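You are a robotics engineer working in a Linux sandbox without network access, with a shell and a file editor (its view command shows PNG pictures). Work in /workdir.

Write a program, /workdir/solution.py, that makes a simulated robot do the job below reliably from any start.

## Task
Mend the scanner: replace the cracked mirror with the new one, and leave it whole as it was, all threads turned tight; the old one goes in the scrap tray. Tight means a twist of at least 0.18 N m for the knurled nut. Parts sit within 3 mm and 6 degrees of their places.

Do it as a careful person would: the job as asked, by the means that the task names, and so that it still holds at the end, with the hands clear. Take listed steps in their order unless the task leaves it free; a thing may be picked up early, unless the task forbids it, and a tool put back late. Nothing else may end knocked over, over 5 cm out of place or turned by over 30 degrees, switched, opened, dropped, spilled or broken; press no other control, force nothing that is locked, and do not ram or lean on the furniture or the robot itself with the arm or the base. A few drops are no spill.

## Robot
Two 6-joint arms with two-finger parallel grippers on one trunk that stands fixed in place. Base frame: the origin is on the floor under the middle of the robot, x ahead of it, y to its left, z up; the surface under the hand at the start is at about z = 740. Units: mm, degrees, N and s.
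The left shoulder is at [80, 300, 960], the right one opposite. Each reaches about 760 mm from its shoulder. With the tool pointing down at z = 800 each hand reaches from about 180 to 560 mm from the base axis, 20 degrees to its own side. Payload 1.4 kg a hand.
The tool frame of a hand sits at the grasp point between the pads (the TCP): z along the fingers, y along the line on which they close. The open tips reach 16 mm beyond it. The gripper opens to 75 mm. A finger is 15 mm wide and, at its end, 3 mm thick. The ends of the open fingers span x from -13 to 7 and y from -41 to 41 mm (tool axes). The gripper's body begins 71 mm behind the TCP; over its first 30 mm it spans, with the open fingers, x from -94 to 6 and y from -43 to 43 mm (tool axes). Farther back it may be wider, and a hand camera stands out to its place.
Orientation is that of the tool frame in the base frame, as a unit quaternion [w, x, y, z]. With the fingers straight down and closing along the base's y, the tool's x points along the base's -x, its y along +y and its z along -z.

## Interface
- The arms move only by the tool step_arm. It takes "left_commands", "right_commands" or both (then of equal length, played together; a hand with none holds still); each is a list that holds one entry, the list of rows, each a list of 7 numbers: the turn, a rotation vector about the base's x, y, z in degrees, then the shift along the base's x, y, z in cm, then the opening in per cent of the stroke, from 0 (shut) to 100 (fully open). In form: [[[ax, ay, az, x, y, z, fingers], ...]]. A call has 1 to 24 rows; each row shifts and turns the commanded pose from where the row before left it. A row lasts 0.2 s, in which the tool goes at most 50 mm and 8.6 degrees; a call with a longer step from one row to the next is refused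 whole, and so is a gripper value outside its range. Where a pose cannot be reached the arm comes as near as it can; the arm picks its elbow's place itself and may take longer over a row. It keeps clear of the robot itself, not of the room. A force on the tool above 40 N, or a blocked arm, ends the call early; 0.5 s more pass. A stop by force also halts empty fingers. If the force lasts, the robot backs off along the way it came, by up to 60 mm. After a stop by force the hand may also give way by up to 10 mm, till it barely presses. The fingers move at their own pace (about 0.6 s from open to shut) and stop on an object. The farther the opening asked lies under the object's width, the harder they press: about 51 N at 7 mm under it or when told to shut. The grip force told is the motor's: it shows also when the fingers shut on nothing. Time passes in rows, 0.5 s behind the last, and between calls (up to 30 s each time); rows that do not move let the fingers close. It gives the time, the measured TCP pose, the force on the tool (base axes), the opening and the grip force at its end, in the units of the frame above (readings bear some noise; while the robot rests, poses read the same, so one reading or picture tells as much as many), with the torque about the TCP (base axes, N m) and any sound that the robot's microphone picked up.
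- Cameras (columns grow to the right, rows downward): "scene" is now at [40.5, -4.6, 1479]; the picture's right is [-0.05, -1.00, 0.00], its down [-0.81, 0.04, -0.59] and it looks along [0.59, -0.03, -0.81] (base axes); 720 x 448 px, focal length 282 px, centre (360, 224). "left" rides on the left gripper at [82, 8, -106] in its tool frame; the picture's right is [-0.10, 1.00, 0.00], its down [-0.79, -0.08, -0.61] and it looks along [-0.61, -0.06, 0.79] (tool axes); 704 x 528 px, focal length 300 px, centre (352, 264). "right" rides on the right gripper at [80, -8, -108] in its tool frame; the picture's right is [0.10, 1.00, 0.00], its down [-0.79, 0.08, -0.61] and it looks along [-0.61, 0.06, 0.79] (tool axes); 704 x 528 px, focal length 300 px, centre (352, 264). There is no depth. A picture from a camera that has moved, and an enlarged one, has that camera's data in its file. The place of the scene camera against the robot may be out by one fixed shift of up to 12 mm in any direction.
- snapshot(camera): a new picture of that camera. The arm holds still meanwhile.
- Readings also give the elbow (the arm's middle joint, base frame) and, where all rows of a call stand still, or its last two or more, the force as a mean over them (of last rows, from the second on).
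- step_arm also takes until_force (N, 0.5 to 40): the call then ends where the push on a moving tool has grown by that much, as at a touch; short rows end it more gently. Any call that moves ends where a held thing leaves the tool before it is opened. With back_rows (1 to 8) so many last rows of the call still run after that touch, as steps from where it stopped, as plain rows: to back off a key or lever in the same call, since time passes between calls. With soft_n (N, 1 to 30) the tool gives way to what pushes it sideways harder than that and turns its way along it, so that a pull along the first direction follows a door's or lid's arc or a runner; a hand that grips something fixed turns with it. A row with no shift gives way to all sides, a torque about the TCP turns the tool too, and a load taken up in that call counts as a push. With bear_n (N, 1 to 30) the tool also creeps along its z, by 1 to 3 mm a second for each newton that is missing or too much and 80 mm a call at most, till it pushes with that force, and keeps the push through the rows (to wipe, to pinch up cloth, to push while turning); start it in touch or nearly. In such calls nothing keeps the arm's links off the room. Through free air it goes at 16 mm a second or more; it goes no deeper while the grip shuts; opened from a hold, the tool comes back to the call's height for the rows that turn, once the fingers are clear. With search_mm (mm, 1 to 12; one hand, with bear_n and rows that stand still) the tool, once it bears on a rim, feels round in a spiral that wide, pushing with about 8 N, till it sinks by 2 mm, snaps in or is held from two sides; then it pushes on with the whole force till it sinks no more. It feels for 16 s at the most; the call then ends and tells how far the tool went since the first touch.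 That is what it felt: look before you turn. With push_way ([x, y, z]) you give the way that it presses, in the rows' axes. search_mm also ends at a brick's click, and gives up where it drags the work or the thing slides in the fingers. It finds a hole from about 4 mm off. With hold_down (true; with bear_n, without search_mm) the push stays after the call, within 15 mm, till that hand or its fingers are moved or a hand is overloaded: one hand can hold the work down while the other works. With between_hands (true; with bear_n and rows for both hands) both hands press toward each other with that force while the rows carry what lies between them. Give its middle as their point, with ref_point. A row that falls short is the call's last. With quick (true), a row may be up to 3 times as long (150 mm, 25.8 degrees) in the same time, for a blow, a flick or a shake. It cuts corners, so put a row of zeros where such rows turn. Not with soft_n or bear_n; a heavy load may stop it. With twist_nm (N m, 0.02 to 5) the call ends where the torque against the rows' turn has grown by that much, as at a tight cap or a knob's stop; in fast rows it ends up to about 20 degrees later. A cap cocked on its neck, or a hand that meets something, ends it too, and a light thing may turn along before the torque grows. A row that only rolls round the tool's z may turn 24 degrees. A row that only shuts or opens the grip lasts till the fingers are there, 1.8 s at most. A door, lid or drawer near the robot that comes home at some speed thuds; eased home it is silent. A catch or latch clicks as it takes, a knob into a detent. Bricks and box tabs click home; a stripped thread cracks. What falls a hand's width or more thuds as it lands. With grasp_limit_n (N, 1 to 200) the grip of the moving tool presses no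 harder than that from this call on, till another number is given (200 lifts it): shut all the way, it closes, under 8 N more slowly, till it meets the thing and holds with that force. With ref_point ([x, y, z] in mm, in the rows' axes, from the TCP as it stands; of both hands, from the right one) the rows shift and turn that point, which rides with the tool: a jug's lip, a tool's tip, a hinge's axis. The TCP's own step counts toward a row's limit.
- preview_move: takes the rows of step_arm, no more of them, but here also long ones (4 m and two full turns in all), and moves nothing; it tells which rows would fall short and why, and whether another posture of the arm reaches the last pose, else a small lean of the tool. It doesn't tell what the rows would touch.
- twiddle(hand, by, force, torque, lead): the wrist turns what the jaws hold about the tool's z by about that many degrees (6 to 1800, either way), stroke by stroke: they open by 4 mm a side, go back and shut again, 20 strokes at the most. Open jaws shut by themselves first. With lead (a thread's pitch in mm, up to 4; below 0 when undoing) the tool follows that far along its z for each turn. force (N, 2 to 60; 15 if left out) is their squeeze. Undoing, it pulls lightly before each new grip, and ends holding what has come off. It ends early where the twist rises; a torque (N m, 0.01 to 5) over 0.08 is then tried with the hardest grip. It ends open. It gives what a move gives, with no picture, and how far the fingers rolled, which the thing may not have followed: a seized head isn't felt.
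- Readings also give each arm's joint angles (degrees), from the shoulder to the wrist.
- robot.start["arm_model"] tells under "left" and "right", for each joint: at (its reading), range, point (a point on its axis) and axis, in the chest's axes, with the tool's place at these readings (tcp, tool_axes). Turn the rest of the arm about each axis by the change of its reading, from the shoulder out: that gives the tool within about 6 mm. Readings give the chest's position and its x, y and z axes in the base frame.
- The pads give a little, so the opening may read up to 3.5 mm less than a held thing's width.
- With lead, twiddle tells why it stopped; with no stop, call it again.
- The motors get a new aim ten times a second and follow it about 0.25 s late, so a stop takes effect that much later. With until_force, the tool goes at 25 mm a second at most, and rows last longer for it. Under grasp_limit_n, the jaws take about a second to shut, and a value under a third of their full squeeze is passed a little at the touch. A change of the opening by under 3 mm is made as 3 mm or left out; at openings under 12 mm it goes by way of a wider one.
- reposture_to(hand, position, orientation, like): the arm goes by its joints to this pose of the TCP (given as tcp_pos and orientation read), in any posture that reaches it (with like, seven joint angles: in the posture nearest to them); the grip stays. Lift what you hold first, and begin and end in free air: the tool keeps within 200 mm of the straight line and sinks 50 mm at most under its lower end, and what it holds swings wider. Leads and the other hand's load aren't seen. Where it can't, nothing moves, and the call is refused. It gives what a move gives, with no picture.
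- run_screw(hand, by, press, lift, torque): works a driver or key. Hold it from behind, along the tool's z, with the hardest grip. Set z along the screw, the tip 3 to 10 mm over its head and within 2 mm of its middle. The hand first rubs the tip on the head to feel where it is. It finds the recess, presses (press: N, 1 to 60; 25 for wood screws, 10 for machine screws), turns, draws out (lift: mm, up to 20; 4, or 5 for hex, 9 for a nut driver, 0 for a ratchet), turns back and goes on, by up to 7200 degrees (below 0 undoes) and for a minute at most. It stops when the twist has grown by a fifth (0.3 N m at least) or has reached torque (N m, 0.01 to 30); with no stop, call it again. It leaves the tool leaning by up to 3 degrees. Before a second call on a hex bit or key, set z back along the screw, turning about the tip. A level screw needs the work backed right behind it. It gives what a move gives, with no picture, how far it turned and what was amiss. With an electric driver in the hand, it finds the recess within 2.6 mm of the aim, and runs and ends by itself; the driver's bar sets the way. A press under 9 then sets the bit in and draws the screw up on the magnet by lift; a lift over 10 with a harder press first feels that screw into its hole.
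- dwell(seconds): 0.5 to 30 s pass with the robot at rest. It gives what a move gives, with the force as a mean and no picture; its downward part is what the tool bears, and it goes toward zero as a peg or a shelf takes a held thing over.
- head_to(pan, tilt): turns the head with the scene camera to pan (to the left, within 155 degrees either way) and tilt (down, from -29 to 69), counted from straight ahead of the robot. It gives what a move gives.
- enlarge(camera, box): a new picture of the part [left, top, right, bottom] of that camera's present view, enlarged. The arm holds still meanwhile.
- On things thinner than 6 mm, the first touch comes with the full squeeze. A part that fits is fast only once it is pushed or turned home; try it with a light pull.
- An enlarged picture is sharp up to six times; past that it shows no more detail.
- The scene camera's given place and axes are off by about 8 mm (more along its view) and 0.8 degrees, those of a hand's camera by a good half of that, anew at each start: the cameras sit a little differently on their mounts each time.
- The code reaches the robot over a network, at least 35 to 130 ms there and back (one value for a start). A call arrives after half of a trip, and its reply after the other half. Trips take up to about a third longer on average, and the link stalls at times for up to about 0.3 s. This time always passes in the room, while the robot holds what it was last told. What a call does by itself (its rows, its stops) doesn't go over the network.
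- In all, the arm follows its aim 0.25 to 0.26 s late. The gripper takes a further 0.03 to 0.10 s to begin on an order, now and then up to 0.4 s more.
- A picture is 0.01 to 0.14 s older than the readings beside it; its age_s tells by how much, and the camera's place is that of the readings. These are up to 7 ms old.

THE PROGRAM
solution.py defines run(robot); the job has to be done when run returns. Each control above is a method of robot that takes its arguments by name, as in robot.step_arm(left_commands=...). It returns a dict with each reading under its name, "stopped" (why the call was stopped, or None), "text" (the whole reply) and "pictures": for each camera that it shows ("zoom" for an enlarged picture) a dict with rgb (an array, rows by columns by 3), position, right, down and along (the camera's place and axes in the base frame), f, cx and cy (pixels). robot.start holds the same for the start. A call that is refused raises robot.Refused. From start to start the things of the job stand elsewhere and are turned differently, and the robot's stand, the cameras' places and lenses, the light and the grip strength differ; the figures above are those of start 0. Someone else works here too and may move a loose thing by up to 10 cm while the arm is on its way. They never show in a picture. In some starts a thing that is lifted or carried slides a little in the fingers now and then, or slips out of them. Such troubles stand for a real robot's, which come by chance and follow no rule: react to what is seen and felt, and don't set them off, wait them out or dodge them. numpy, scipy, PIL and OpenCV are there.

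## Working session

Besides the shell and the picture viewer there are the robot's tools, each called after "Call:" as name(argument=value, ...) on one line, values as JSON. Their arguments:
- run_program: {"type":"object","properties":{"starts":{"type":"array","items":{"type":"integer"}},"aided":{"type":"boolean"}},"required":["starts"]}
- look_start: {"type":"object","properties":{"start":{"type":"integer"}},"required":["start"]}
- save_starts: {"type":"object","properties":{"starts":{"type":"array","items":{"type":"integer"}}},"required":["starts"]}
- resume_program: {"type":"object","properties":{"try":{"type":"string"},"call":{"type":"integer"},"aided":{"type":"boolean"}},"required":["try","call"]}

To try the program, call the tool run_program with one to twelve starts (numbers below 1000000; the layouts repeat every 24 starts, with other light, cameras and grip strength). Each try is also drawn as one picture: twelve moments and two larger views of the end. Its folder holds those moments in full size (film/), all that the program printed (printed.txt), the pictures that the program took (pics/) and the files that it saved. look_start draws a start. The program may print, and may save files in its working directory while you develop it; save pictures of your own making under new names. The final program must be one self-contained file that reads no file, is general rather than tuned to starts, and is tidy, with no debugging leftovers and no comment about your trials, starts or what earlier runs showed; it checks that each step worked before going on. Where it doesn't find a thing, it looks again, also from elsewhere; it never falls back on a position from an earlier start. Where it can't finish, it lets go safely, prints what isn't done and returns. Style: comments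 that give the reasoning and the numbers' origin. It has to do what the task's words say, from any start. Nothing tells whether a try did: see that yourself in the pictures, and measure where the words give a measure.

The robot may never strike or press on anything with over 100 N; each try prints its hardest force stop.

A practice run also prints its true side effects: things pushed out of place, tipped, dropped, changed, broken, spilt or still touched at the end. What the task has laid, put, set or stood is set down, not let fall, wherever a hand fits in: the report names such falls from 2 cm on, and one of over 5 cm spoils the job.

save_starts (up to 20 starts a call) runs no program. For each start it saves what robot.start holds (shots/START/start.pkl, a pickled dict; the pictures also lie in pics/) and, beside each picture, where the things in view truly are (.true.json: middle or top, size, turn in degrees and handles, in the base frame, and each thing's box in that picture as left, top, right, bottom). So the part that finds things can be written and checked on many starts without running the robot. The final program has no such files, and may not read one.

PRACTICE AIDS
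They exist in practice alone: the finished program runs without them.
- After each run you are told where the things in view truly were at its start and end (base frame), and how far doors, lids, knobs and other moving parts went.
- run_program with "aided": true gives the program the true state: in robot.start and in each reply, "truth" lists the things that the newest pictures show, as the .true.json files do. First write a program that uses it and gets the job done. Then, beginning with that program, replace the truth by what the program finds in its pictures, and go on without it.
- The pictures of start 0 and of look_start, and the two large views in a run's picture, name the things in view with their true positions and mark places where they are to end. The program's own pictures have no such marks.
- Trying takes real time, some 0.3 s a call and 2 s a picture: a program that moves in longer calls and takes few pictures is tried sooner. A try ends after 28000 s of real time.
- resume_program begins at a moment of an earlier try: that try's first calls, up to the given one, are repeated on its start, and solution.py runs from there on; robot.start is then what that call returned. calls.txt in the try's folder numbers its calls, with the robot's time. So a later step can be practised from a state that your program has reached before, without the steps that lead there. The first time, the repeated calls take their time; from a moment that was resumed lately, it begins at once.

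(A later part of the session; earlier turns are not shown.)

View /workdir/runs/056_start224/film.png

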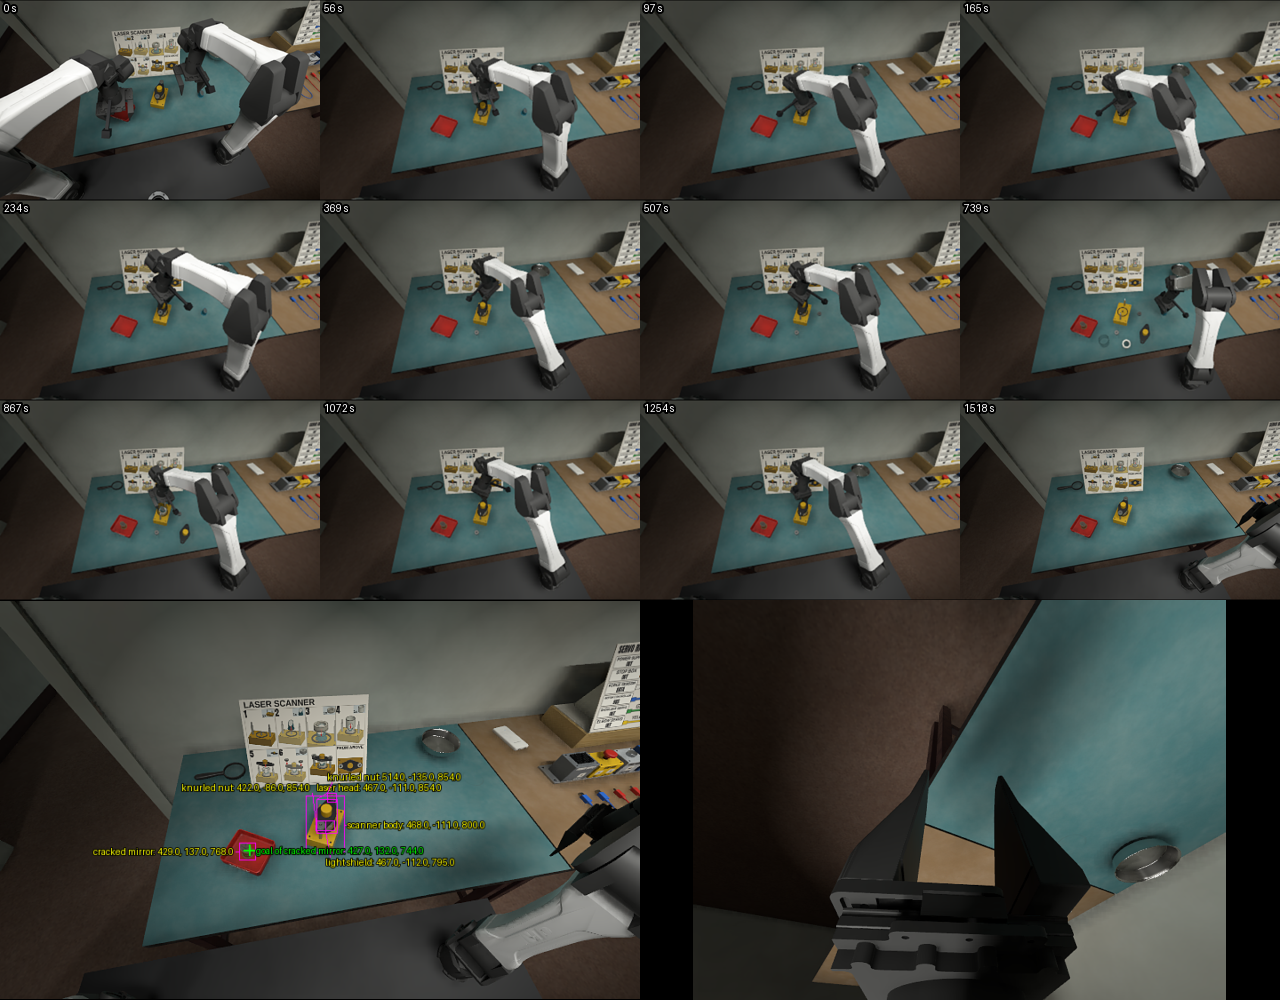

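View /workdir/runs/056_start225/film.png

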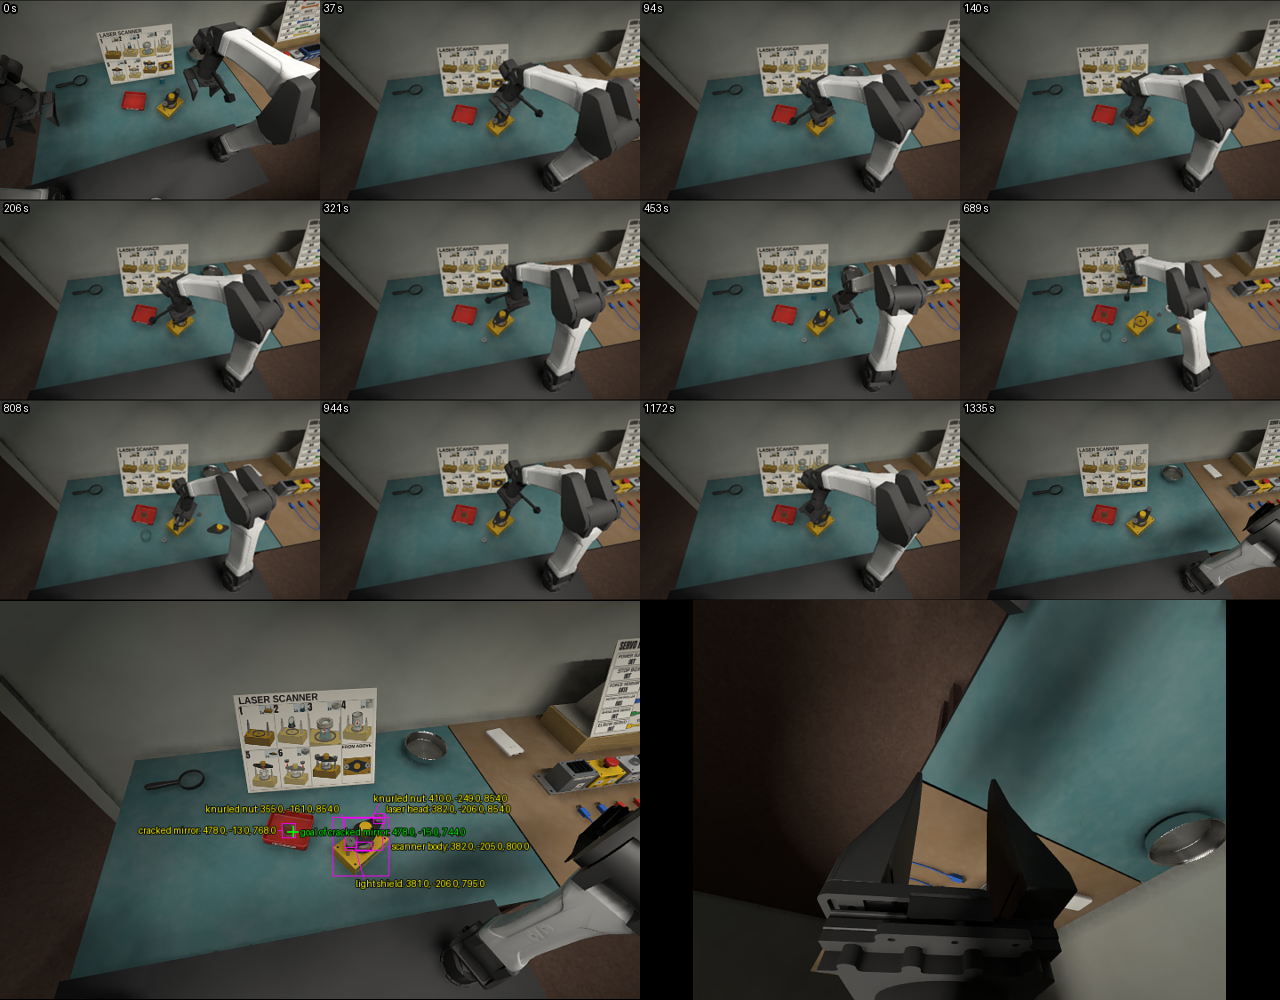

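```bash
cd /workdir; ls runs/056_start225/pics | grep png | tail -8; cat dev/mont.py; cmp solution.py /tmp/solution_056.py && echo same
```

```text
793_zoom.png
794_zoom.png
808_zoom.png
809_zoom.png
819_zoom.png
820_zoom.png
835_zoom.png
836_zoom.png
import sys, numpy as np
from PIL import Image, ImageDraw
def mont(files,cols,scale=1.0,gain=1.5,out='/tmp/a.png'):
    ims=[Image.open(f).convert('RGB') if isinstance(f,str) else Image.fromarray(f) for f in files]
    W=int(max(i.size[0] for i in ims)*scale); H=int(max(i.size[1] for i in ims)*scale)
    rows=(len(ims)+cols-1)//cols
    o=Image.new('RGB',(cols*W,rows*H))
    for k,i in enumerate(ims):
        i=i.resize((int(i.size[0]*scale),int(i.size[1]*scale)),Image.LANCZOS)
        i=Image.fromarray((255*np.clip(np.array(i)/255.,0,1)**(1/gain)).astype('uint8'))
        if isinstance(files[k],str): ImageDraw.Draw(i).text((3,3),files[k].split('/')[-1],fill=(255,255,0))
        o.paste(i,((k%cols)*W,(k//cols)*H))
    o.save(out)
if __name__=='__main__':
    mont(sys.argv[3:],int(sys.argv[1]),float(sys.argv[2]))
same
```

Call:
run_program(starts=[228,229,230,231,232,233,234,235,236,237,238,239])

```text
start 228: the program ran to its end; ended at 1614 s after 897 calls; force stops 0; side effects: none; picture: runs/057_start228/film.png
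truly, at the start (base frame, mm): scanner body middle [391.0, 4.0, 800.0], turned -97.0 degrees; mirror middle [460.0, -276.0, 764.0], turned -122.0 degrees; light shield middle [391.0, 4.0, 795.0], turned -97.0 degrees; scanner window middle [391.0, 4.0, 812.0], turned -97.0 degrees; laser head middle [391.0, 4.0, 854.0], turned -97.0 degrees; knurled nut middle [398.0, 56.0, 854.0], turned -97.0 degrees; knurled nut middle [385.0, -47.0, 854.0], turned -97.0 degrees; cracked mirror middle [391.0, 4.0, 810.0], turned -97.0 degrees; scan scrap top [471.0, 218.0, 744.0], turned -124.0 degrees; scrap tray middle [471.0, 218.0, 755.0], turned -124.0 degrees; leaflet middle [678.0, -206.0, 873.0], turned -107.0 degrees
truly, at the end (base frame, mm): scanner body middle [391.0, 5.0, 800.0], turned -98.0 degrees; mirror middle [391.0, 5.0, 810.0], turned -96.0 degrees; light shield middle [391.0, 4.0, 795.0], turned -97.0 degrees; scanner window middle [391.0, 4.0, 812.0], turned -100.0 degrees; laser head middle [391.0, 5.0, 854.0], turned -97.0 degrees; knurled nut middle [398.0, 57.0, 854.0], turned -3.0 degrees; knurled nut middle [384.0, -47.0, 854.0], turned -62.0 degrees; cracked mirror middle [472.0, 221.0, 768.0], turned 56.0 degrees; scan scrap top [471.0, 218.0, 744.0], turned -124.0 degrees
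While trying to put a nut on and turn it tight: the nut has been moved.
A nut is tight: the twist read 0.37 N m.
A nut is tight: the twist read 0.37 N m.
The scanner is mended.

start 229: the program ran to its end; ended at 1405 s after 794 calls; force stops 0; side effects: none; picture: runs/057_start229/film.png
truly, at the start (base frame, mm): scanner body middle [473.0, -190.0, 800.0], turned -73.0 degrees; mirror middle [429.0, -433.0, 764.0], turned -102.0 degrees; light shield middle [473.0, -190.0, 795.0], turned -73.0 degrees; scanner window middle [473.0, -190.0, 812.0], turned -73.0 degrees; laser head middle [473.0, -190.0, 854.0], turned -73.0 degrees; knurled nut middle [459.0, -140.0, 854.0], turned -73.0 degrees; knurled nut middle [488.0, -240.0, 854.0], turned -73.0 degrees; cracked mirror middle [473.0, -190.0, 810.0], turned -73.0 degrees; scan scrap top [476.0, 22.0, 744.0], turned -89.0 degrees; scrap tray middle [476.0, 22.0, 755.0], turned -89.0 degrees; leaflet middle [689.0, -280.0, 873.0], turned -84.0 degrees
truly, at the end (base frame, mm): scanner body middle [473.0, -191.0, 800.0], turned -74.0 degrees; mirror middle [473.0, -191.0, 810.0], turned -74.0 degrees; light shield middle [473.0, -191.0, 795.0], turned -74.0 degrees; scanner window middle [473.0, -191.0, 812.0], turned -73.0 degrees; laser head middle [473.0, -191.0, 854.0], turned -74.0 degrees; knurled nut middle [459.0, -141.0, 854.0], turned -34.0 degrees; knurled nut middle [487.0, -241.0, 854.0], turned -32.0 degrees; cracked mirror middle [479.0, 23.0, 768.0], turned -89.0 degrees; scan scrap top [476.0, 23.0, 744.0], turned -89.0 degrees
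A nut is tight: the twist read 0.37 N m.
A nut is tight: the twist read 0.39 N m.
The scanner is mended.

start 230: the program ran to its end; ended at 1472 s after 803 calls; force stops 0; side effects: none; picture: runs/057_start230/film.png
truly, at the start (base frame, mm): scanner body middle [446.0, -252.0, 800.0], turned -82.0 degrees; mirror middle [598.0, -287.0, 764.0], turned -108.0 degrees; light shield middle [446.0, -252.0, 795.0], turned -82.0 degrees; scanner window middle [446.0, -252.0, 812.0], turned -82.0 degrees; laser head middle [446.0, -252.0, 854.0], turned -82.0 degrees; knurled nut middle [438.0, -201.0, 854.0], turned -82.0 degrees; knurled nut middle [453.0, -304.0, 854.0], turned -82.0 degrees; cracked mirror middle [446.0, -252.0, 810.0], turned -82.0 degrees; scan scrap top [362.0, -63.0, 744.0], turned 157.0 degrees; scrap tray middle [362.0, -63.0, 755.0], turned 157.0 degrees
truly, at the end (base frame, mm): scanner body middle [445.0, -252.0, 800.0], turned -82.0 degrees; mirror middle [446.0, -252.0, 810.0], turned -82.0 degrees; light shield middle [446.0, -253.0, 795.0], turned -82.0 degrees; scanner window middle [445.0, -253.0, 812.0], turned -82.0 degrees; laser head middle [446.0, -252.0, 854.0], turned -82.0 degrees; knurled nut middle [438.0, -201.0, 854.0], turned -40.0 degrees; knurled nut middle [453.0, -304.0, 854.0], turned -37.0 degrees; cracked mirror middle [362.0, -62.0, 768.0], turned 157.0 degrees; scan scrap top [362.0, -63.0, 744.0], turned 157.0 degrees
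While trying to fit the new mirror: the new mirror has been moved.
A nut is tight: the twist read 0.39 N m.
A nut is tight: the twist read 0.36 N m.
The scanner is mended.

start 231: the program ran to its end; ended at 1493 s after 859 calls; force stops 0; side effects: none; picture: runs/057_start231/film.png
truly, at the start (base frame, mm): scanner body middle [477.0, -151.0, 800.0], turned -146.0 degrees; mirror middle [434.0, -335.0, 764.0], turned 20.0 degrees; light shield middle [477.0, -151.0, 795.0], turned -146.0 degrees; scanner window middle [477.0, -151.0, 812.0], turned -146.0 degrees; laser head middle [477.0, -151.0, 854.0], turned -146.0 degrees; knurled nut middle [520.0, -122.0, 854.0], turned -146.0 degrees; knurled nut middle [433.0, -180.0, 854.0], turned -146.0 degrees; scan scrap top [527.0, 54.0, 744.0], turned -84.0 degrees; scrap tray middle [527.0, 54.0, 755.0], turned -84.0 degrees
truly, at the end (base frame, mm): scanner body middle [477.0, -149.0, 800.0], turned -148.0 degrees; mirror middle [477.0, -149.0, 810.0], turned -149.0 degrees; light shield middle [477.0, -150.0, 795.0], turned -148.0 degrees; scanner window middle [476.0, -149.0, 812.0], turned -149.0 degrees; laser head middle [476.0, -149.0, 854.0], turned -149.0 degrees; knurled nut middle [521.0, -122.0, 854.0], turned -41.0 degrees; knurled nut middle [433.0, -176.0, 854.0], turned -116.0 degrees; cracked mirror middle [531.0, 59.0, 768.0], turned -144.0 degrees; scan scrap top [527.0, 54.0, 744.0], turned -84.0 degrees
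A nut is tight: the twist read 0.38 N m.
A nut is tight: the twist read 0.41 N m.
The scanner is mended.

start 232: the program ran to its end; ended at 1294 s after 772 calls; force stops 0; side effects: none; picture: runs/057_start232/film.png
truly, at the start (base frame, mm): scanner body middle [434.0, -220.0, 800.0], turned -106.0 degrees; mirror middle [428.0, -437.0, 764.0], turned -59.0 degrees; light shield middle [434.0, -220.0, 795.0], turned -106.0 degrees; scanner window middle [434.0, -220.0, 812.0], turned -106.0 degrees; laser head middle [434.0, -220.0, 854.0], turned -106.0 degrees; knurled nut middle [449.0, -170.0, 854.0], turned -106.0 degrees; knurled nut middle [420.0, -270.0, 854.0], turned -106.0 degrees; cracked mirror middle [434.0, -220.0, 810.0], turned -106.0 degrees; scan scrap top [450.0, 108.0, 744.0], turned -74.0 degrees; scrap tray middle [450.0, 108.0, 755.0], turned -74.0 degrees
truly, at the end (base frame, mm): scanner body middle [434.0, -219.0, 800.0], turned -106.0 degrees; mirror middle [433.0, -219.0, 810.0], turned -106.0 degrees; light shield middle [432.0, -219.0, 795.0], turned -106.0 degrees; scanner window middle [433.0, -219.0, 812.0], turned -106.0 degrees; laser head middle [433.0, -219.0, 854.0], turned -106.0 degrees; knurled nut middle [448.0, -169.0, 854.0], turned -70.0 degrees; knurled nut middle [419.0, -269.0, 854.0], turned -76.0 degrees; cracked mirror middle [452.0, 111.0, 768.0], turned -75.0 degrees; scan scrap top [450.0, 108.0, 744.0], turned -74.0 degrees
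A nut is tight: the twist read 0.38 N m.
A nut is tight: the twist read 0.39 N m.
The scanner is mended.

start 233: the program ran to its end; ended at 1346 s after 814 calls; force stops 0; side effects: none; picture: runs/057_start233/film.png
truly, at the start (base frame, mm): scanner body middle [354.0, -163.0, 800.0], turned -73.0 degrees; mirror middle [482.0, -334.0, 764.0], turned -143.0 degrees; light shield middle [354.0, -163.0, 795.0], turned -73.0 degrees; scanner window middle [354.0, -163.0, 812.0], turned -73.0 degrees; laser head middle [354.0, -163.0, 854.0], turned -73.0 degrees; knurled nut middle [340.0, -113.0, 854.0], turned -73.0 degrees; knurled nut middle [369.0, -213.0, 854.0], turned -73.0 degrees; cracked mirror middle [354.0, -163.0, 810.0], turned -73.0 degrees; scan scrap top [428.0, 5.0, 744.0], turned -96.0 degrees; scrap tray middle [428.0, 5.0, 755.0], turned -96.0 degrees
truly, at the end (base frame, mm): scanner body middle [353.0, -163.0, 800.0], turned -74.0 degrees; mirror middle [353.0, -163.0, 810.0], turned -74.0 degrees; light shield middle [352.0, -163.0, 795.0], turned -73.0 degrees; scanner window middle [353.0, -163.0, 812.0], turned -75.0 degrees; laser head middle [353.0, -163.0, 854.0], turned -73.0 degrees; knurled nut middle [338.0, -113.0, 854.0], turned -36.0 degrees; knurled nut middle [368.0, -213.0, 854.0], turned -22.0 degrees; cracked mirror middle [429.0, 7.0, 768.0], turned -65.0 degrees; scan scrap top [428.0, 5.0, 744.0], turned -96.0 degrees
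While trying to put a nut on and turn it tight: the nut isn't seen.
A nut is tight: the twist read 0.41 N m.
A nut is tight: the twist read 0.45 N m.
The scanner is mended.

start 234: the program ran to its end; ended at 1332 s after 777 calls; force stops 0; side effects: none; picture: runs/057_start234/film.png
truly, at the start (base frame, mm): scanner body middle [372.0, -414.0, 800.0], turned -117.0 degrees; mirror middle [576.0, -180.0, 764.0], turned 173.0 degrees; light shield middle [372.0, -414.0, 795.0], turned -117.0 degrees; scanner window middle [372.0, -414.0, 812.0], turned -117.0 degrees; laser head middle [372.0, -414.0, 854.0], turned -117.0 degrees; knurled nut middle [396.0, -367.0, 854.0], turned -117.0 degrees; knurled nut middle [349.0, -460.0, 854.0], turned -117.0 degrees; cracked mirror middle [372.0, -414.0, 810.0], turned -117.0 degrees; scan scrap top [478.0, -12.0, 744.0], turned -87.0 degrees; scrap tray middle [478.0, -12.0, 755.0], turned -87.0 degrees
truly, at the end (base frame, mm): scanner body middle [371.0, -413.0, 800.0], turned -118.0 degrees; mirror middle [370.0, -413.0, 810.0], turned -118.0 degrees; light shield middle [370.0, -413.0, 795.0], turned -118.0 degrees; scanner window middle [370.0, -413.0, 812.0], turned -119.0 degrees; laser head middle [370.0, -413.0, 854.0], turned -118.0 degrees; knurled nut middle [395.0, -367.0, 854.0], turned -77.0 degrees; knurled nut middle [346.0, -459.0, 854.0], turned -74.0 degrees; cracked mirror middle [479.0, -11.0, 768.0], turned -107.0 degrees; scan scrap top [478.0, -12.0, 744.0], turned -87.0 degrees
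A nut is tight: the twist read 0.36 N m.
A nut is tight: the twist read 0.37 N m.
The scanner is mended.

start 235: the program ran to its end; ended at 1408 s after 787 calls; force stops 0; side effects: none; picture: runs/057_start235/film.png
truly, at the start (base frame, mm): scanner body middle [472.0, -259.0, 800.0], turned -115.0 degrees; mirror middle [486.0, -135.0, 764.0], turned -116.0 degrees; light shield middle [472.0, -259.0, 795.0], turned -115.0 degrees; scanner window middle [472.0, -259.0, 812.0], turned -115.0 degrees; laser head middle [472.0, -259.0, 854.0], turned -115.0 degrees; knurled nut middle [494.0, -212.0, 854.0], turned -115.0 degrees; knurled nut middle [451.0, -306.0, 854.0], turned -115.0 degrees; cracked mirror middle [472.0, -259.0, 810.0], turned -115.0 degrees; scan scrap top [309.0, 15.0, 744.0], turned -19.0 degrees; scrap tray middle [309.0, 15.0, 755.0], turned -19.0 degrees; leaflet middle [678.0, -114.0, 873.0], turned -83.0 degrees
truly, at the end (base frame, mm): scanner body middle [472.0, -258.0, 800.0], turned -115.0 degrees; mirror middle [472.0, -258.0, 810.0], turned -114.0 degrees; light shield middle [472.0, -258.0, 795.0], turned -114.0 degrees; scanner window middle [472.0, -259.0, 812.0], turned -115.0 degrees; laser head middle [472.0, -258.0, 854.0], turned -115.0 degrees; knurled nut middle [494.0, -211.0, 854.0], turned 32.0 degrees; knurled nut middle [450.0, -306.0, 854.0], turned -73.0 degrees; cracked mirror middle [310.0, 14.0, 768.0], turned 161.0 degrees; scan scrap top [309.0, 15.0, 744.0], turned -19.0 degrees
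A nut is tight: the twist read 0.36 N m.
While trying to put a nut on and turn it tight: the right hand was stopped: stopped in row 5 (right hand): the held thing left the tool; the commanded pose is now the measured one.
A nut is tight: the twist read 0.36 N m.
The scanner is mended.

start 236: the program ran to its end; ended at 1432 s after 849 calls; force stops 0; side effects: none; picture: runs/057_start236/film.png
truly, at the start (base frame, mm): scanner body middle [504.0, -324.0, 800.0], turned -135.0 degrees; mirror middle [689.0, -470.0, 764.0], turned 83.0 degrees; light shield middle [504.0, -324.0, 795.0], turned -135.0 degrees; scanner window middle [504.0, -324.0, 812.0], turned -135.0 degrees; laser head middle [504.0, -324.0, 854.0], turned -135.0 degrees; knurled nut middle [540.0, -287.0, 854.0], turned -135.0 degrees; knurled nut middle [467.0, -361.0, 854.0], turned -135.0 degrees; cracked mirror middle [504.0, -324.0, 810.0], turned -135.0 degrees; scan scrap top [527.0, -99.0, 744.0], turned -91.0 degrees; scrap tray middle [527.0, -99.0, 755.0], turned -91.0 degrees
truly, at the end (base frame, mm): scanner body middle [504.0, -323.0, 800.0], turned -135.0 degrees; mirror middle [504.0, -323.0, 810.0], turned -133.0 degrees; light shield middle [503.0, -323.0, 795.0], turned -134.0 degrees; scanner window middle [504.0, -323.0, 812.0], turned -136.0 degrees; laser head middle [503.0, -323.0, 854.0], turned -135.0 degrees; knurled nut middle [541.0, -287.0, 854.0], turned 12.0 degrees; knurled nut middle [467.0, -360.0, 854.0], turned -94.0 degrees; cracked mirror middle [528.0, -99.0, 768.0], turned -160.0 degrees; scan scrap top [527.0, -99.0, 744.0], turned -91.0 degrees
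While trying to put a nut on and turn it tight: the fingers have missed the nut.
A nut is tight: the twist read 0.39 N m.
A nut is tight: the twist read 0.40 N m.
The scanner is mended.

start 237: the program ran to its end; ended at 1550 s after 861 calls; force stops 0; side effects: none; picture: runs/057_start237/film.png
truly, at the start (base frame, mm): scanner body middle [527.0, -144.0, 800.0], turned -118.0 degrees; mirror middle [382.0, -282.0, 764.0], turned 35.0 degrees; light shield middle [527.0, -144.0, 795.0], turned -118.0 degrees; scanner window middle [527.0, -144.0, 812.0], turned -118.0 degrees; laser head middle [527.0, -144.0, 854.0], turned -118.0 degrees; knurled nut middle [552.0, -99.0, 854.0], turned -118.0 degrees; knurled nut middle [503.0, -190.0, 854.0], turned -118.0 degrees; cracked mirror middle [527.0, -144.0, 810.0], turned -118.0 degrees; scan scrap top [402.0, 38.0, 744.0], turned -120.0 degrees; scrap tray middle [402.0, 38.0, 755.0], turned -120.0 degrees
truly, at the end (base frame, mm): scanner body middle [527.0, -144.0, 800.0], turned -121.0 degrees; mirror middle [527.0, -144.0, 810.0], turned -121.0 degrees; light shield middle [527.0, -144.0, 795.0], turned -121.0 degrees; scanner window middle [527.0, -144.0, 812.0], turned -122.0 degrees; laser head middle [527.0, -145.0, 854.0], turned -121.0 degrees; knurled nut middle [554.0, -100.0, 854.0], turned -34.0 degrees; knurled nut middle [500.0, -189.0, 854.0], turned -82.0 degrees; cracked mirror middle [402.0, 37.0, 768.0], turned -149.0 degrees; scan scrap top [402.0, 38.0, 744.0], turned -120.0 degrees
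A nut is tight: the twist read 0.37 N m.
A nut is tight: the twist read 0.32 N m.
The scanner is mended.

start 238: the program ran to its end; ended at 1468 s after 817 calls; force stops 0; side effects: none; picture: runs/057_start238/film.png
truly, at the start (base frame, mm): scanner body middle [463.0, -192.0, 800.0], turned -50.0 degrees; mirror middle [352.0, -350.0, 764.0], turned 3.0 degrees; light shield middle [463.0, -192.0, 795.0], turned -50.0 degrees; scanner window middle [463.0, -192.0, 812.0], turned -50.0 degrees; laser head middle [463.0, -192.0, 854.0], turned -50.0 degrees; knurled nut middle [429.0, -152.0, 854.0], turned -50.0 degrees; knurled nut middle [496.0, -232.0, 854.0], turned -50.0 degrees; cracked mirror middle [463.0, -192.0, 810.0], turned -50.0 degrees; scan scrap top [499.0, -19.0, 744.0], turned 77.0 degrees; scrap tray middle [499.0, -19.0, 755.0], turned 77.0 degrees
truly, at the end (base frame, mm): scanner body middle [463.0, -193.0, 800.0], turned -51.0 degrees; mirror middle [463.0, -193.0, 810.0], turned -51.0 degrees; light shield middle [462.0, -194.0, 795.0], turned -51.0 degrees; scanner window middle [462.0, -193.0, 812.0], turned 95.0 degrees; laser head middle [462.0, -193.0, 854.0], turned -51.0 degrees; knurled nut middle [430.0, -153.0, 854.0], turned -8.0 degrees; knurled nut middle [496.0, -233.0, 854.0], turned -8.0 degrees; cracked mirror middle [498.0, -18.0, 768.0], turned 78.0 degrees; scan scrap top [499.0, -19.0, 744.0], turned 77.0 degrees
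While trying to take the window off: the right hand was stopped: stopped in row 11 (right hand): the held thing left the tool; the commanded pose is now the measured one.
A nut is tight: the twist read 0.37 N m.
A nut is tight: the twist read 0.37 N m.
The scanner is mended.

start 239: the program ran to its end; ended at 1571 s after 836 calls; force stops 0; side effects: none; picture: runs/057_start239/film.png
truly, at the start (base frame, mm): scanner body middle [524.0, -147.0, 800.0], turned -54.0 degrees; mirror middle [403.0, -167.0, 764.0], turned -113.0 degrees; light shield middle [524.0, -147.0, 795.0], turned -54.0 degrees; scanner window middle [524.0, -147.0, 812.0], turned -54.0 degrees; laser head middle [524.0, -147.0, 854.0], turned -54.0 degrees; knurled nut middle [493.0, -104.0, 854.0], turned -54.0 degrees; knurled nut middle [554.0, -189.0, 854.0], turned -54.0 degrees; cracked mirror middle [524.0, -147.0, 810.0], turned -54.0 degrees; scan scrap top [446.0, 116.0, 744.0], turned -104.0 degrees; scrap tray middle [446.0, 116.0, 755.0], turned -104.0 degrees
truly, at the end (base frame, mm): scanner body middle [523.0, -147.0, 800.0], turned -54.0 degrees; mirror middle [523.0, -147.0, 810.0], turned -54.0 degrees; light shield middle [524.0, -147.0, 795.0], turned -54.0 degrees; scanner window middle [523.0, -146.0, 812.0], turned -52.0 degrees; laser head middle [523.0, -146.0, 854.0], turned -54.0 degrees; knurled nut middle [493.0, -105.0, 854.0], turned 95.0 degrees; knurled nut middle [554.0, -189.0, 854.0], turned 37.0 degrees; cracked mirror middle [452.0, 121.0, 768.0], turned -13.0 degrees; scan scrap top [446.0, 116.0, 744.0], turned -104.0 degrees
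A nut is tight: the twist read 0.36 N m.
A nut is tight: the twist read 0.39 N m.
The scanner is mended.
```

```bash
cd /workdir; for s in 056_start225 056_start227 057_start238; do echo $s; grep -n -i -E "left the tool" runs/$s/calls.txt | head -3; wc -l runs/$s/calls.txt; done; ls runs/057_start238/pics | grep png | tr '\n' ' '; head -5 runs/057_start238/calls.txt; ls runs/057_start238/film
```

```text
056_start225
783 runs/056_start225/calls.txt
056_start227
779 runs/056_start227/calls.txt
057_start238
817 runs/057_start238/calls.txt
000_left.png 000_right.png 000_scene.png 006_scene.png 007_zoom.png 008_zoom.png 012_zoom.png 013_right.png 014_zoom.png 018_zoom.png 022_zoom.png 026_zoom.png 029_zoom.png 033_zoom.png 037_zoom.png 040_zoom.png 041_zoom.png 046_zoom.png 047_zoom.png 051_zoom.png 055_zoom.png 066_zoom.png 067_zoom.png 081_zoom.png 082_zoom.png 095_zoom.png 096_zoom.png 112_zoom.png 113_zoom.png 126_zoom.png 127_zoom.png 133_zoom.png 136_zoom.png 140_zoom.png 152_zoom.png 155_zoom.png 159_zoom.png 160_right.png 169_zoom.png 174_zoom.png 177_zoom.png 187_zoom.png 188_zoom.png 202_zoom.png 203_zoom.png 215_zoom.png 216_zoom.png 230_zoom.png 231_zoom.png 244_zoom.png 245_zoom.png 251_zoom.png 254_zoom.png 257_zoom.png 266_zoom.png 269_zoom.png 274_zoom.png 275_right.png 283_zoom.png 287_zoom.png 290_zoom.png 294_zoom.png 303_zoom.png 307_zoom.png 311_zoom.png 312_right.png 321_zoom.png 325_zoom.png 328_zoom.png 331_zoom.png 342_zoom.png 345_zoom.png 349_zoom.png 350_right.png 358_zoom.png 362_zoom.png 365_zoom.png 369_zoom.png 372_zoom.png 375_zoom.png 379_zoom.png 388_zoom.png 393_zoom.png 394_right.png 402_zoom.png 406_zoom.png 409_zoom.png 412_zoom.png 421_zoom.png 426_zoom.png 430_zoom.png 431_right.png 439_zoom.png 444_zoom.png 445_zoom.png 448_zoom.png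 451_zoom.png 454_zoom.png 461_zoom.png 464_zoom.png 469_zoom.png 470_zoom.png 479_zoom.png 483_zoom.png 487_zoom.png 493_zoom.png 497_zoom.png 498_zoom.png 502_zoom.png 503_zoom.png 515_zoom.png 516_zoom.png 520_zoom.png 524_zoom.png 531_zoom.png 536_zoom.png 537_zoom.png 540_zoom.png 541_zoom.png 554_zoom.png 555_zoom.png 559_zoom.png 563_zoom.png 576_zoom.png 581_zoom.png 582_zoom.png 585_zoom.png 586_zoom.png 598_zoom.png 599_zoom.png 604_zoom.png 608_zoom.png 615_zoom.png 619_zoom.png 620_zoom.png 623_zoom.png 624_zoom.png 636_zoom.png 637_zoom.png 641_zoom.png 646_zoom.png 655_zoom.png 659_zoom.png 660_zoom.png 663_zoom.png 664_zoom.png 675_zoom.png 676_zoom.png 680_zoom.png 683_zoom.png 696_zoom.png 697_zoom.png 712_zoom.png 713_zoom.png 726_zoom.png 727_zoom.png 738_zoom.png 739_zoom.png 749_zoom.png 750_zoom.png 755_zoom.png 759_zoom.png 770_zoom.png 774_zoom.png 775_zoom.png 778_zoom.png 779_zoom.png 792_zoom.png 793_zoom.png 797_zoom.png 800_zoom.png 816_zoom.png 817_zoom.png 828_zoom.png 829_zoom.png 842_zoom.png 843_zoom.png 851_zoom.png 852_zoom.png 869_zoom.png 870_zoom.png 1 3.6 s step_arm
2 9.1 s step_arm
3 11.5 s step_arm
4 12.8 s head_to
5 12.9 s snapshot
00_0s.png
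01_46s.png
02_98s.png
03_152s.png
04_224s.png
05_352s.png
06_486s.png
07_748s.png
08_875s.png
09_1023s.png
10_1268s.png
11_1468s.png
```

```bash
cd /workdir && p=runs/057_start238/pics; q=runs/056_start225/pics; python3 dev/mont.py 3 0.7 $p/365_zoom.png $p/369_zoom.png $p/372_zoom.png $p/379_zoom.png $p/388_zoom.png $p/393_zoom.png $(ls $q/*zoom.png | awk -F/ '{split($NF,a,"_"); if (a[1]+0>=530 && a[1]+0<=600) print}' | awk 'NR%5==1' | head -3)
```

```text
(no output)
```

View /tmp/a.png

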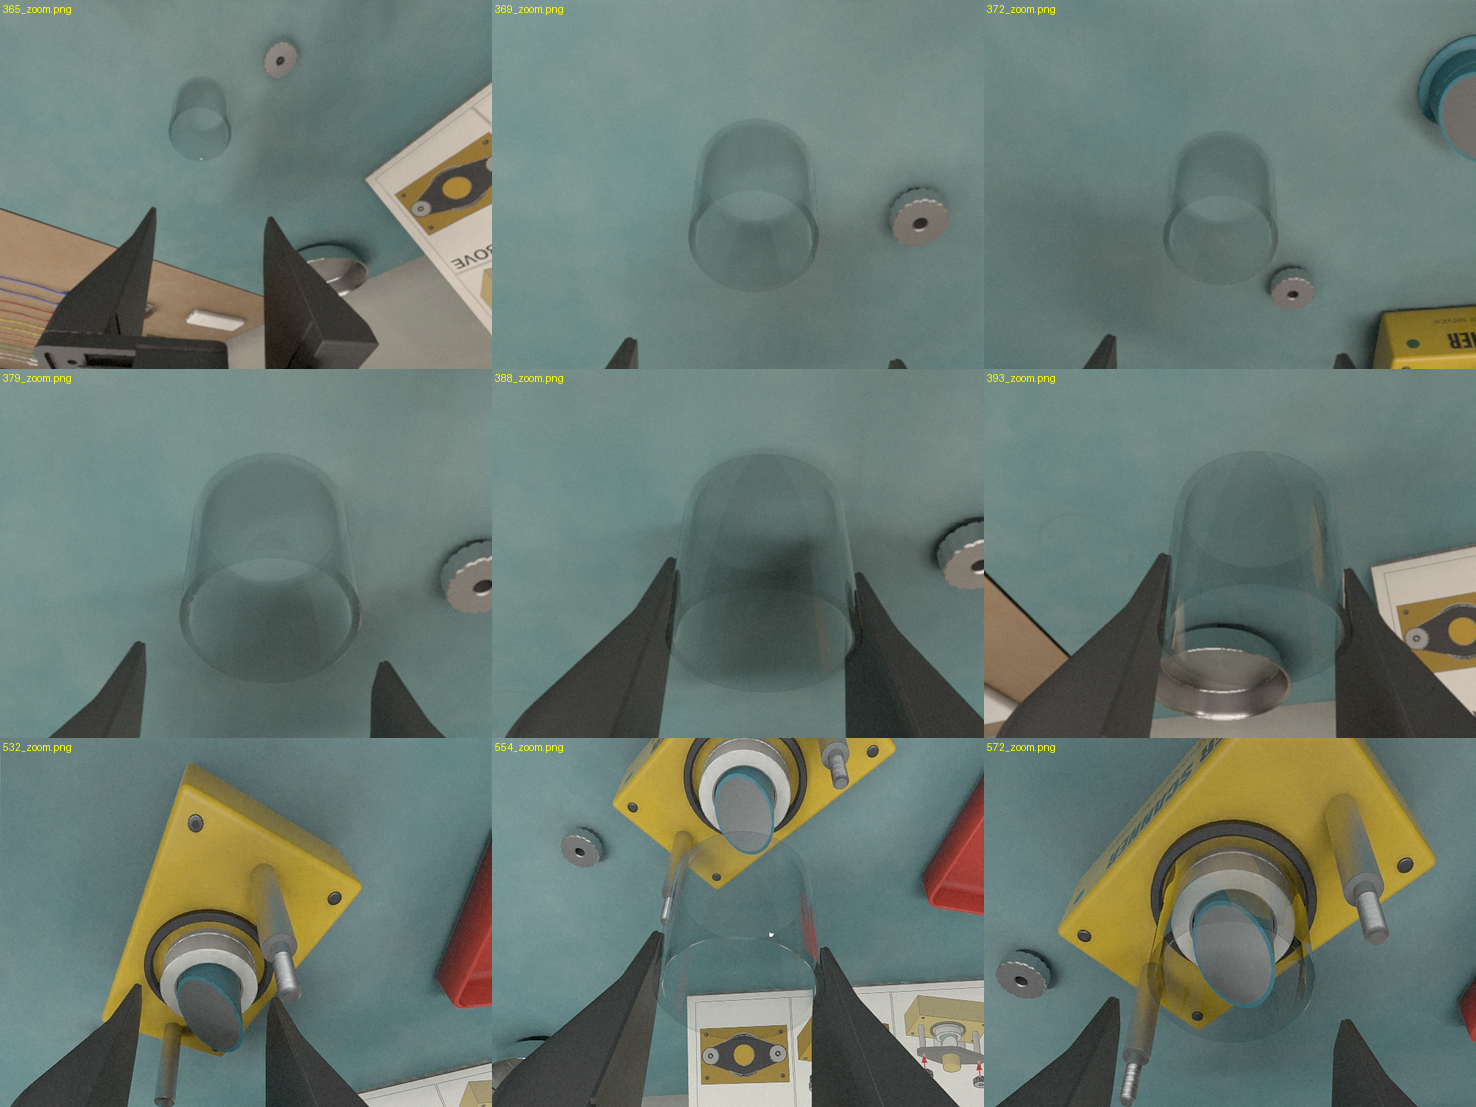

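```bash
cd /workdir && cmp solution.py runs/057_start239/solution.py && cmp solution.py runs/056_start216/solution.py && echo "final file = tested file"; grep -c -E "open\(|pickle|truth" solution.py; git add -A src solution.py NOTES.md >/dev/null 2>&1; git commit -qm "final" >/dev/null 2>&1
```

```text
final file = tested file
0
```

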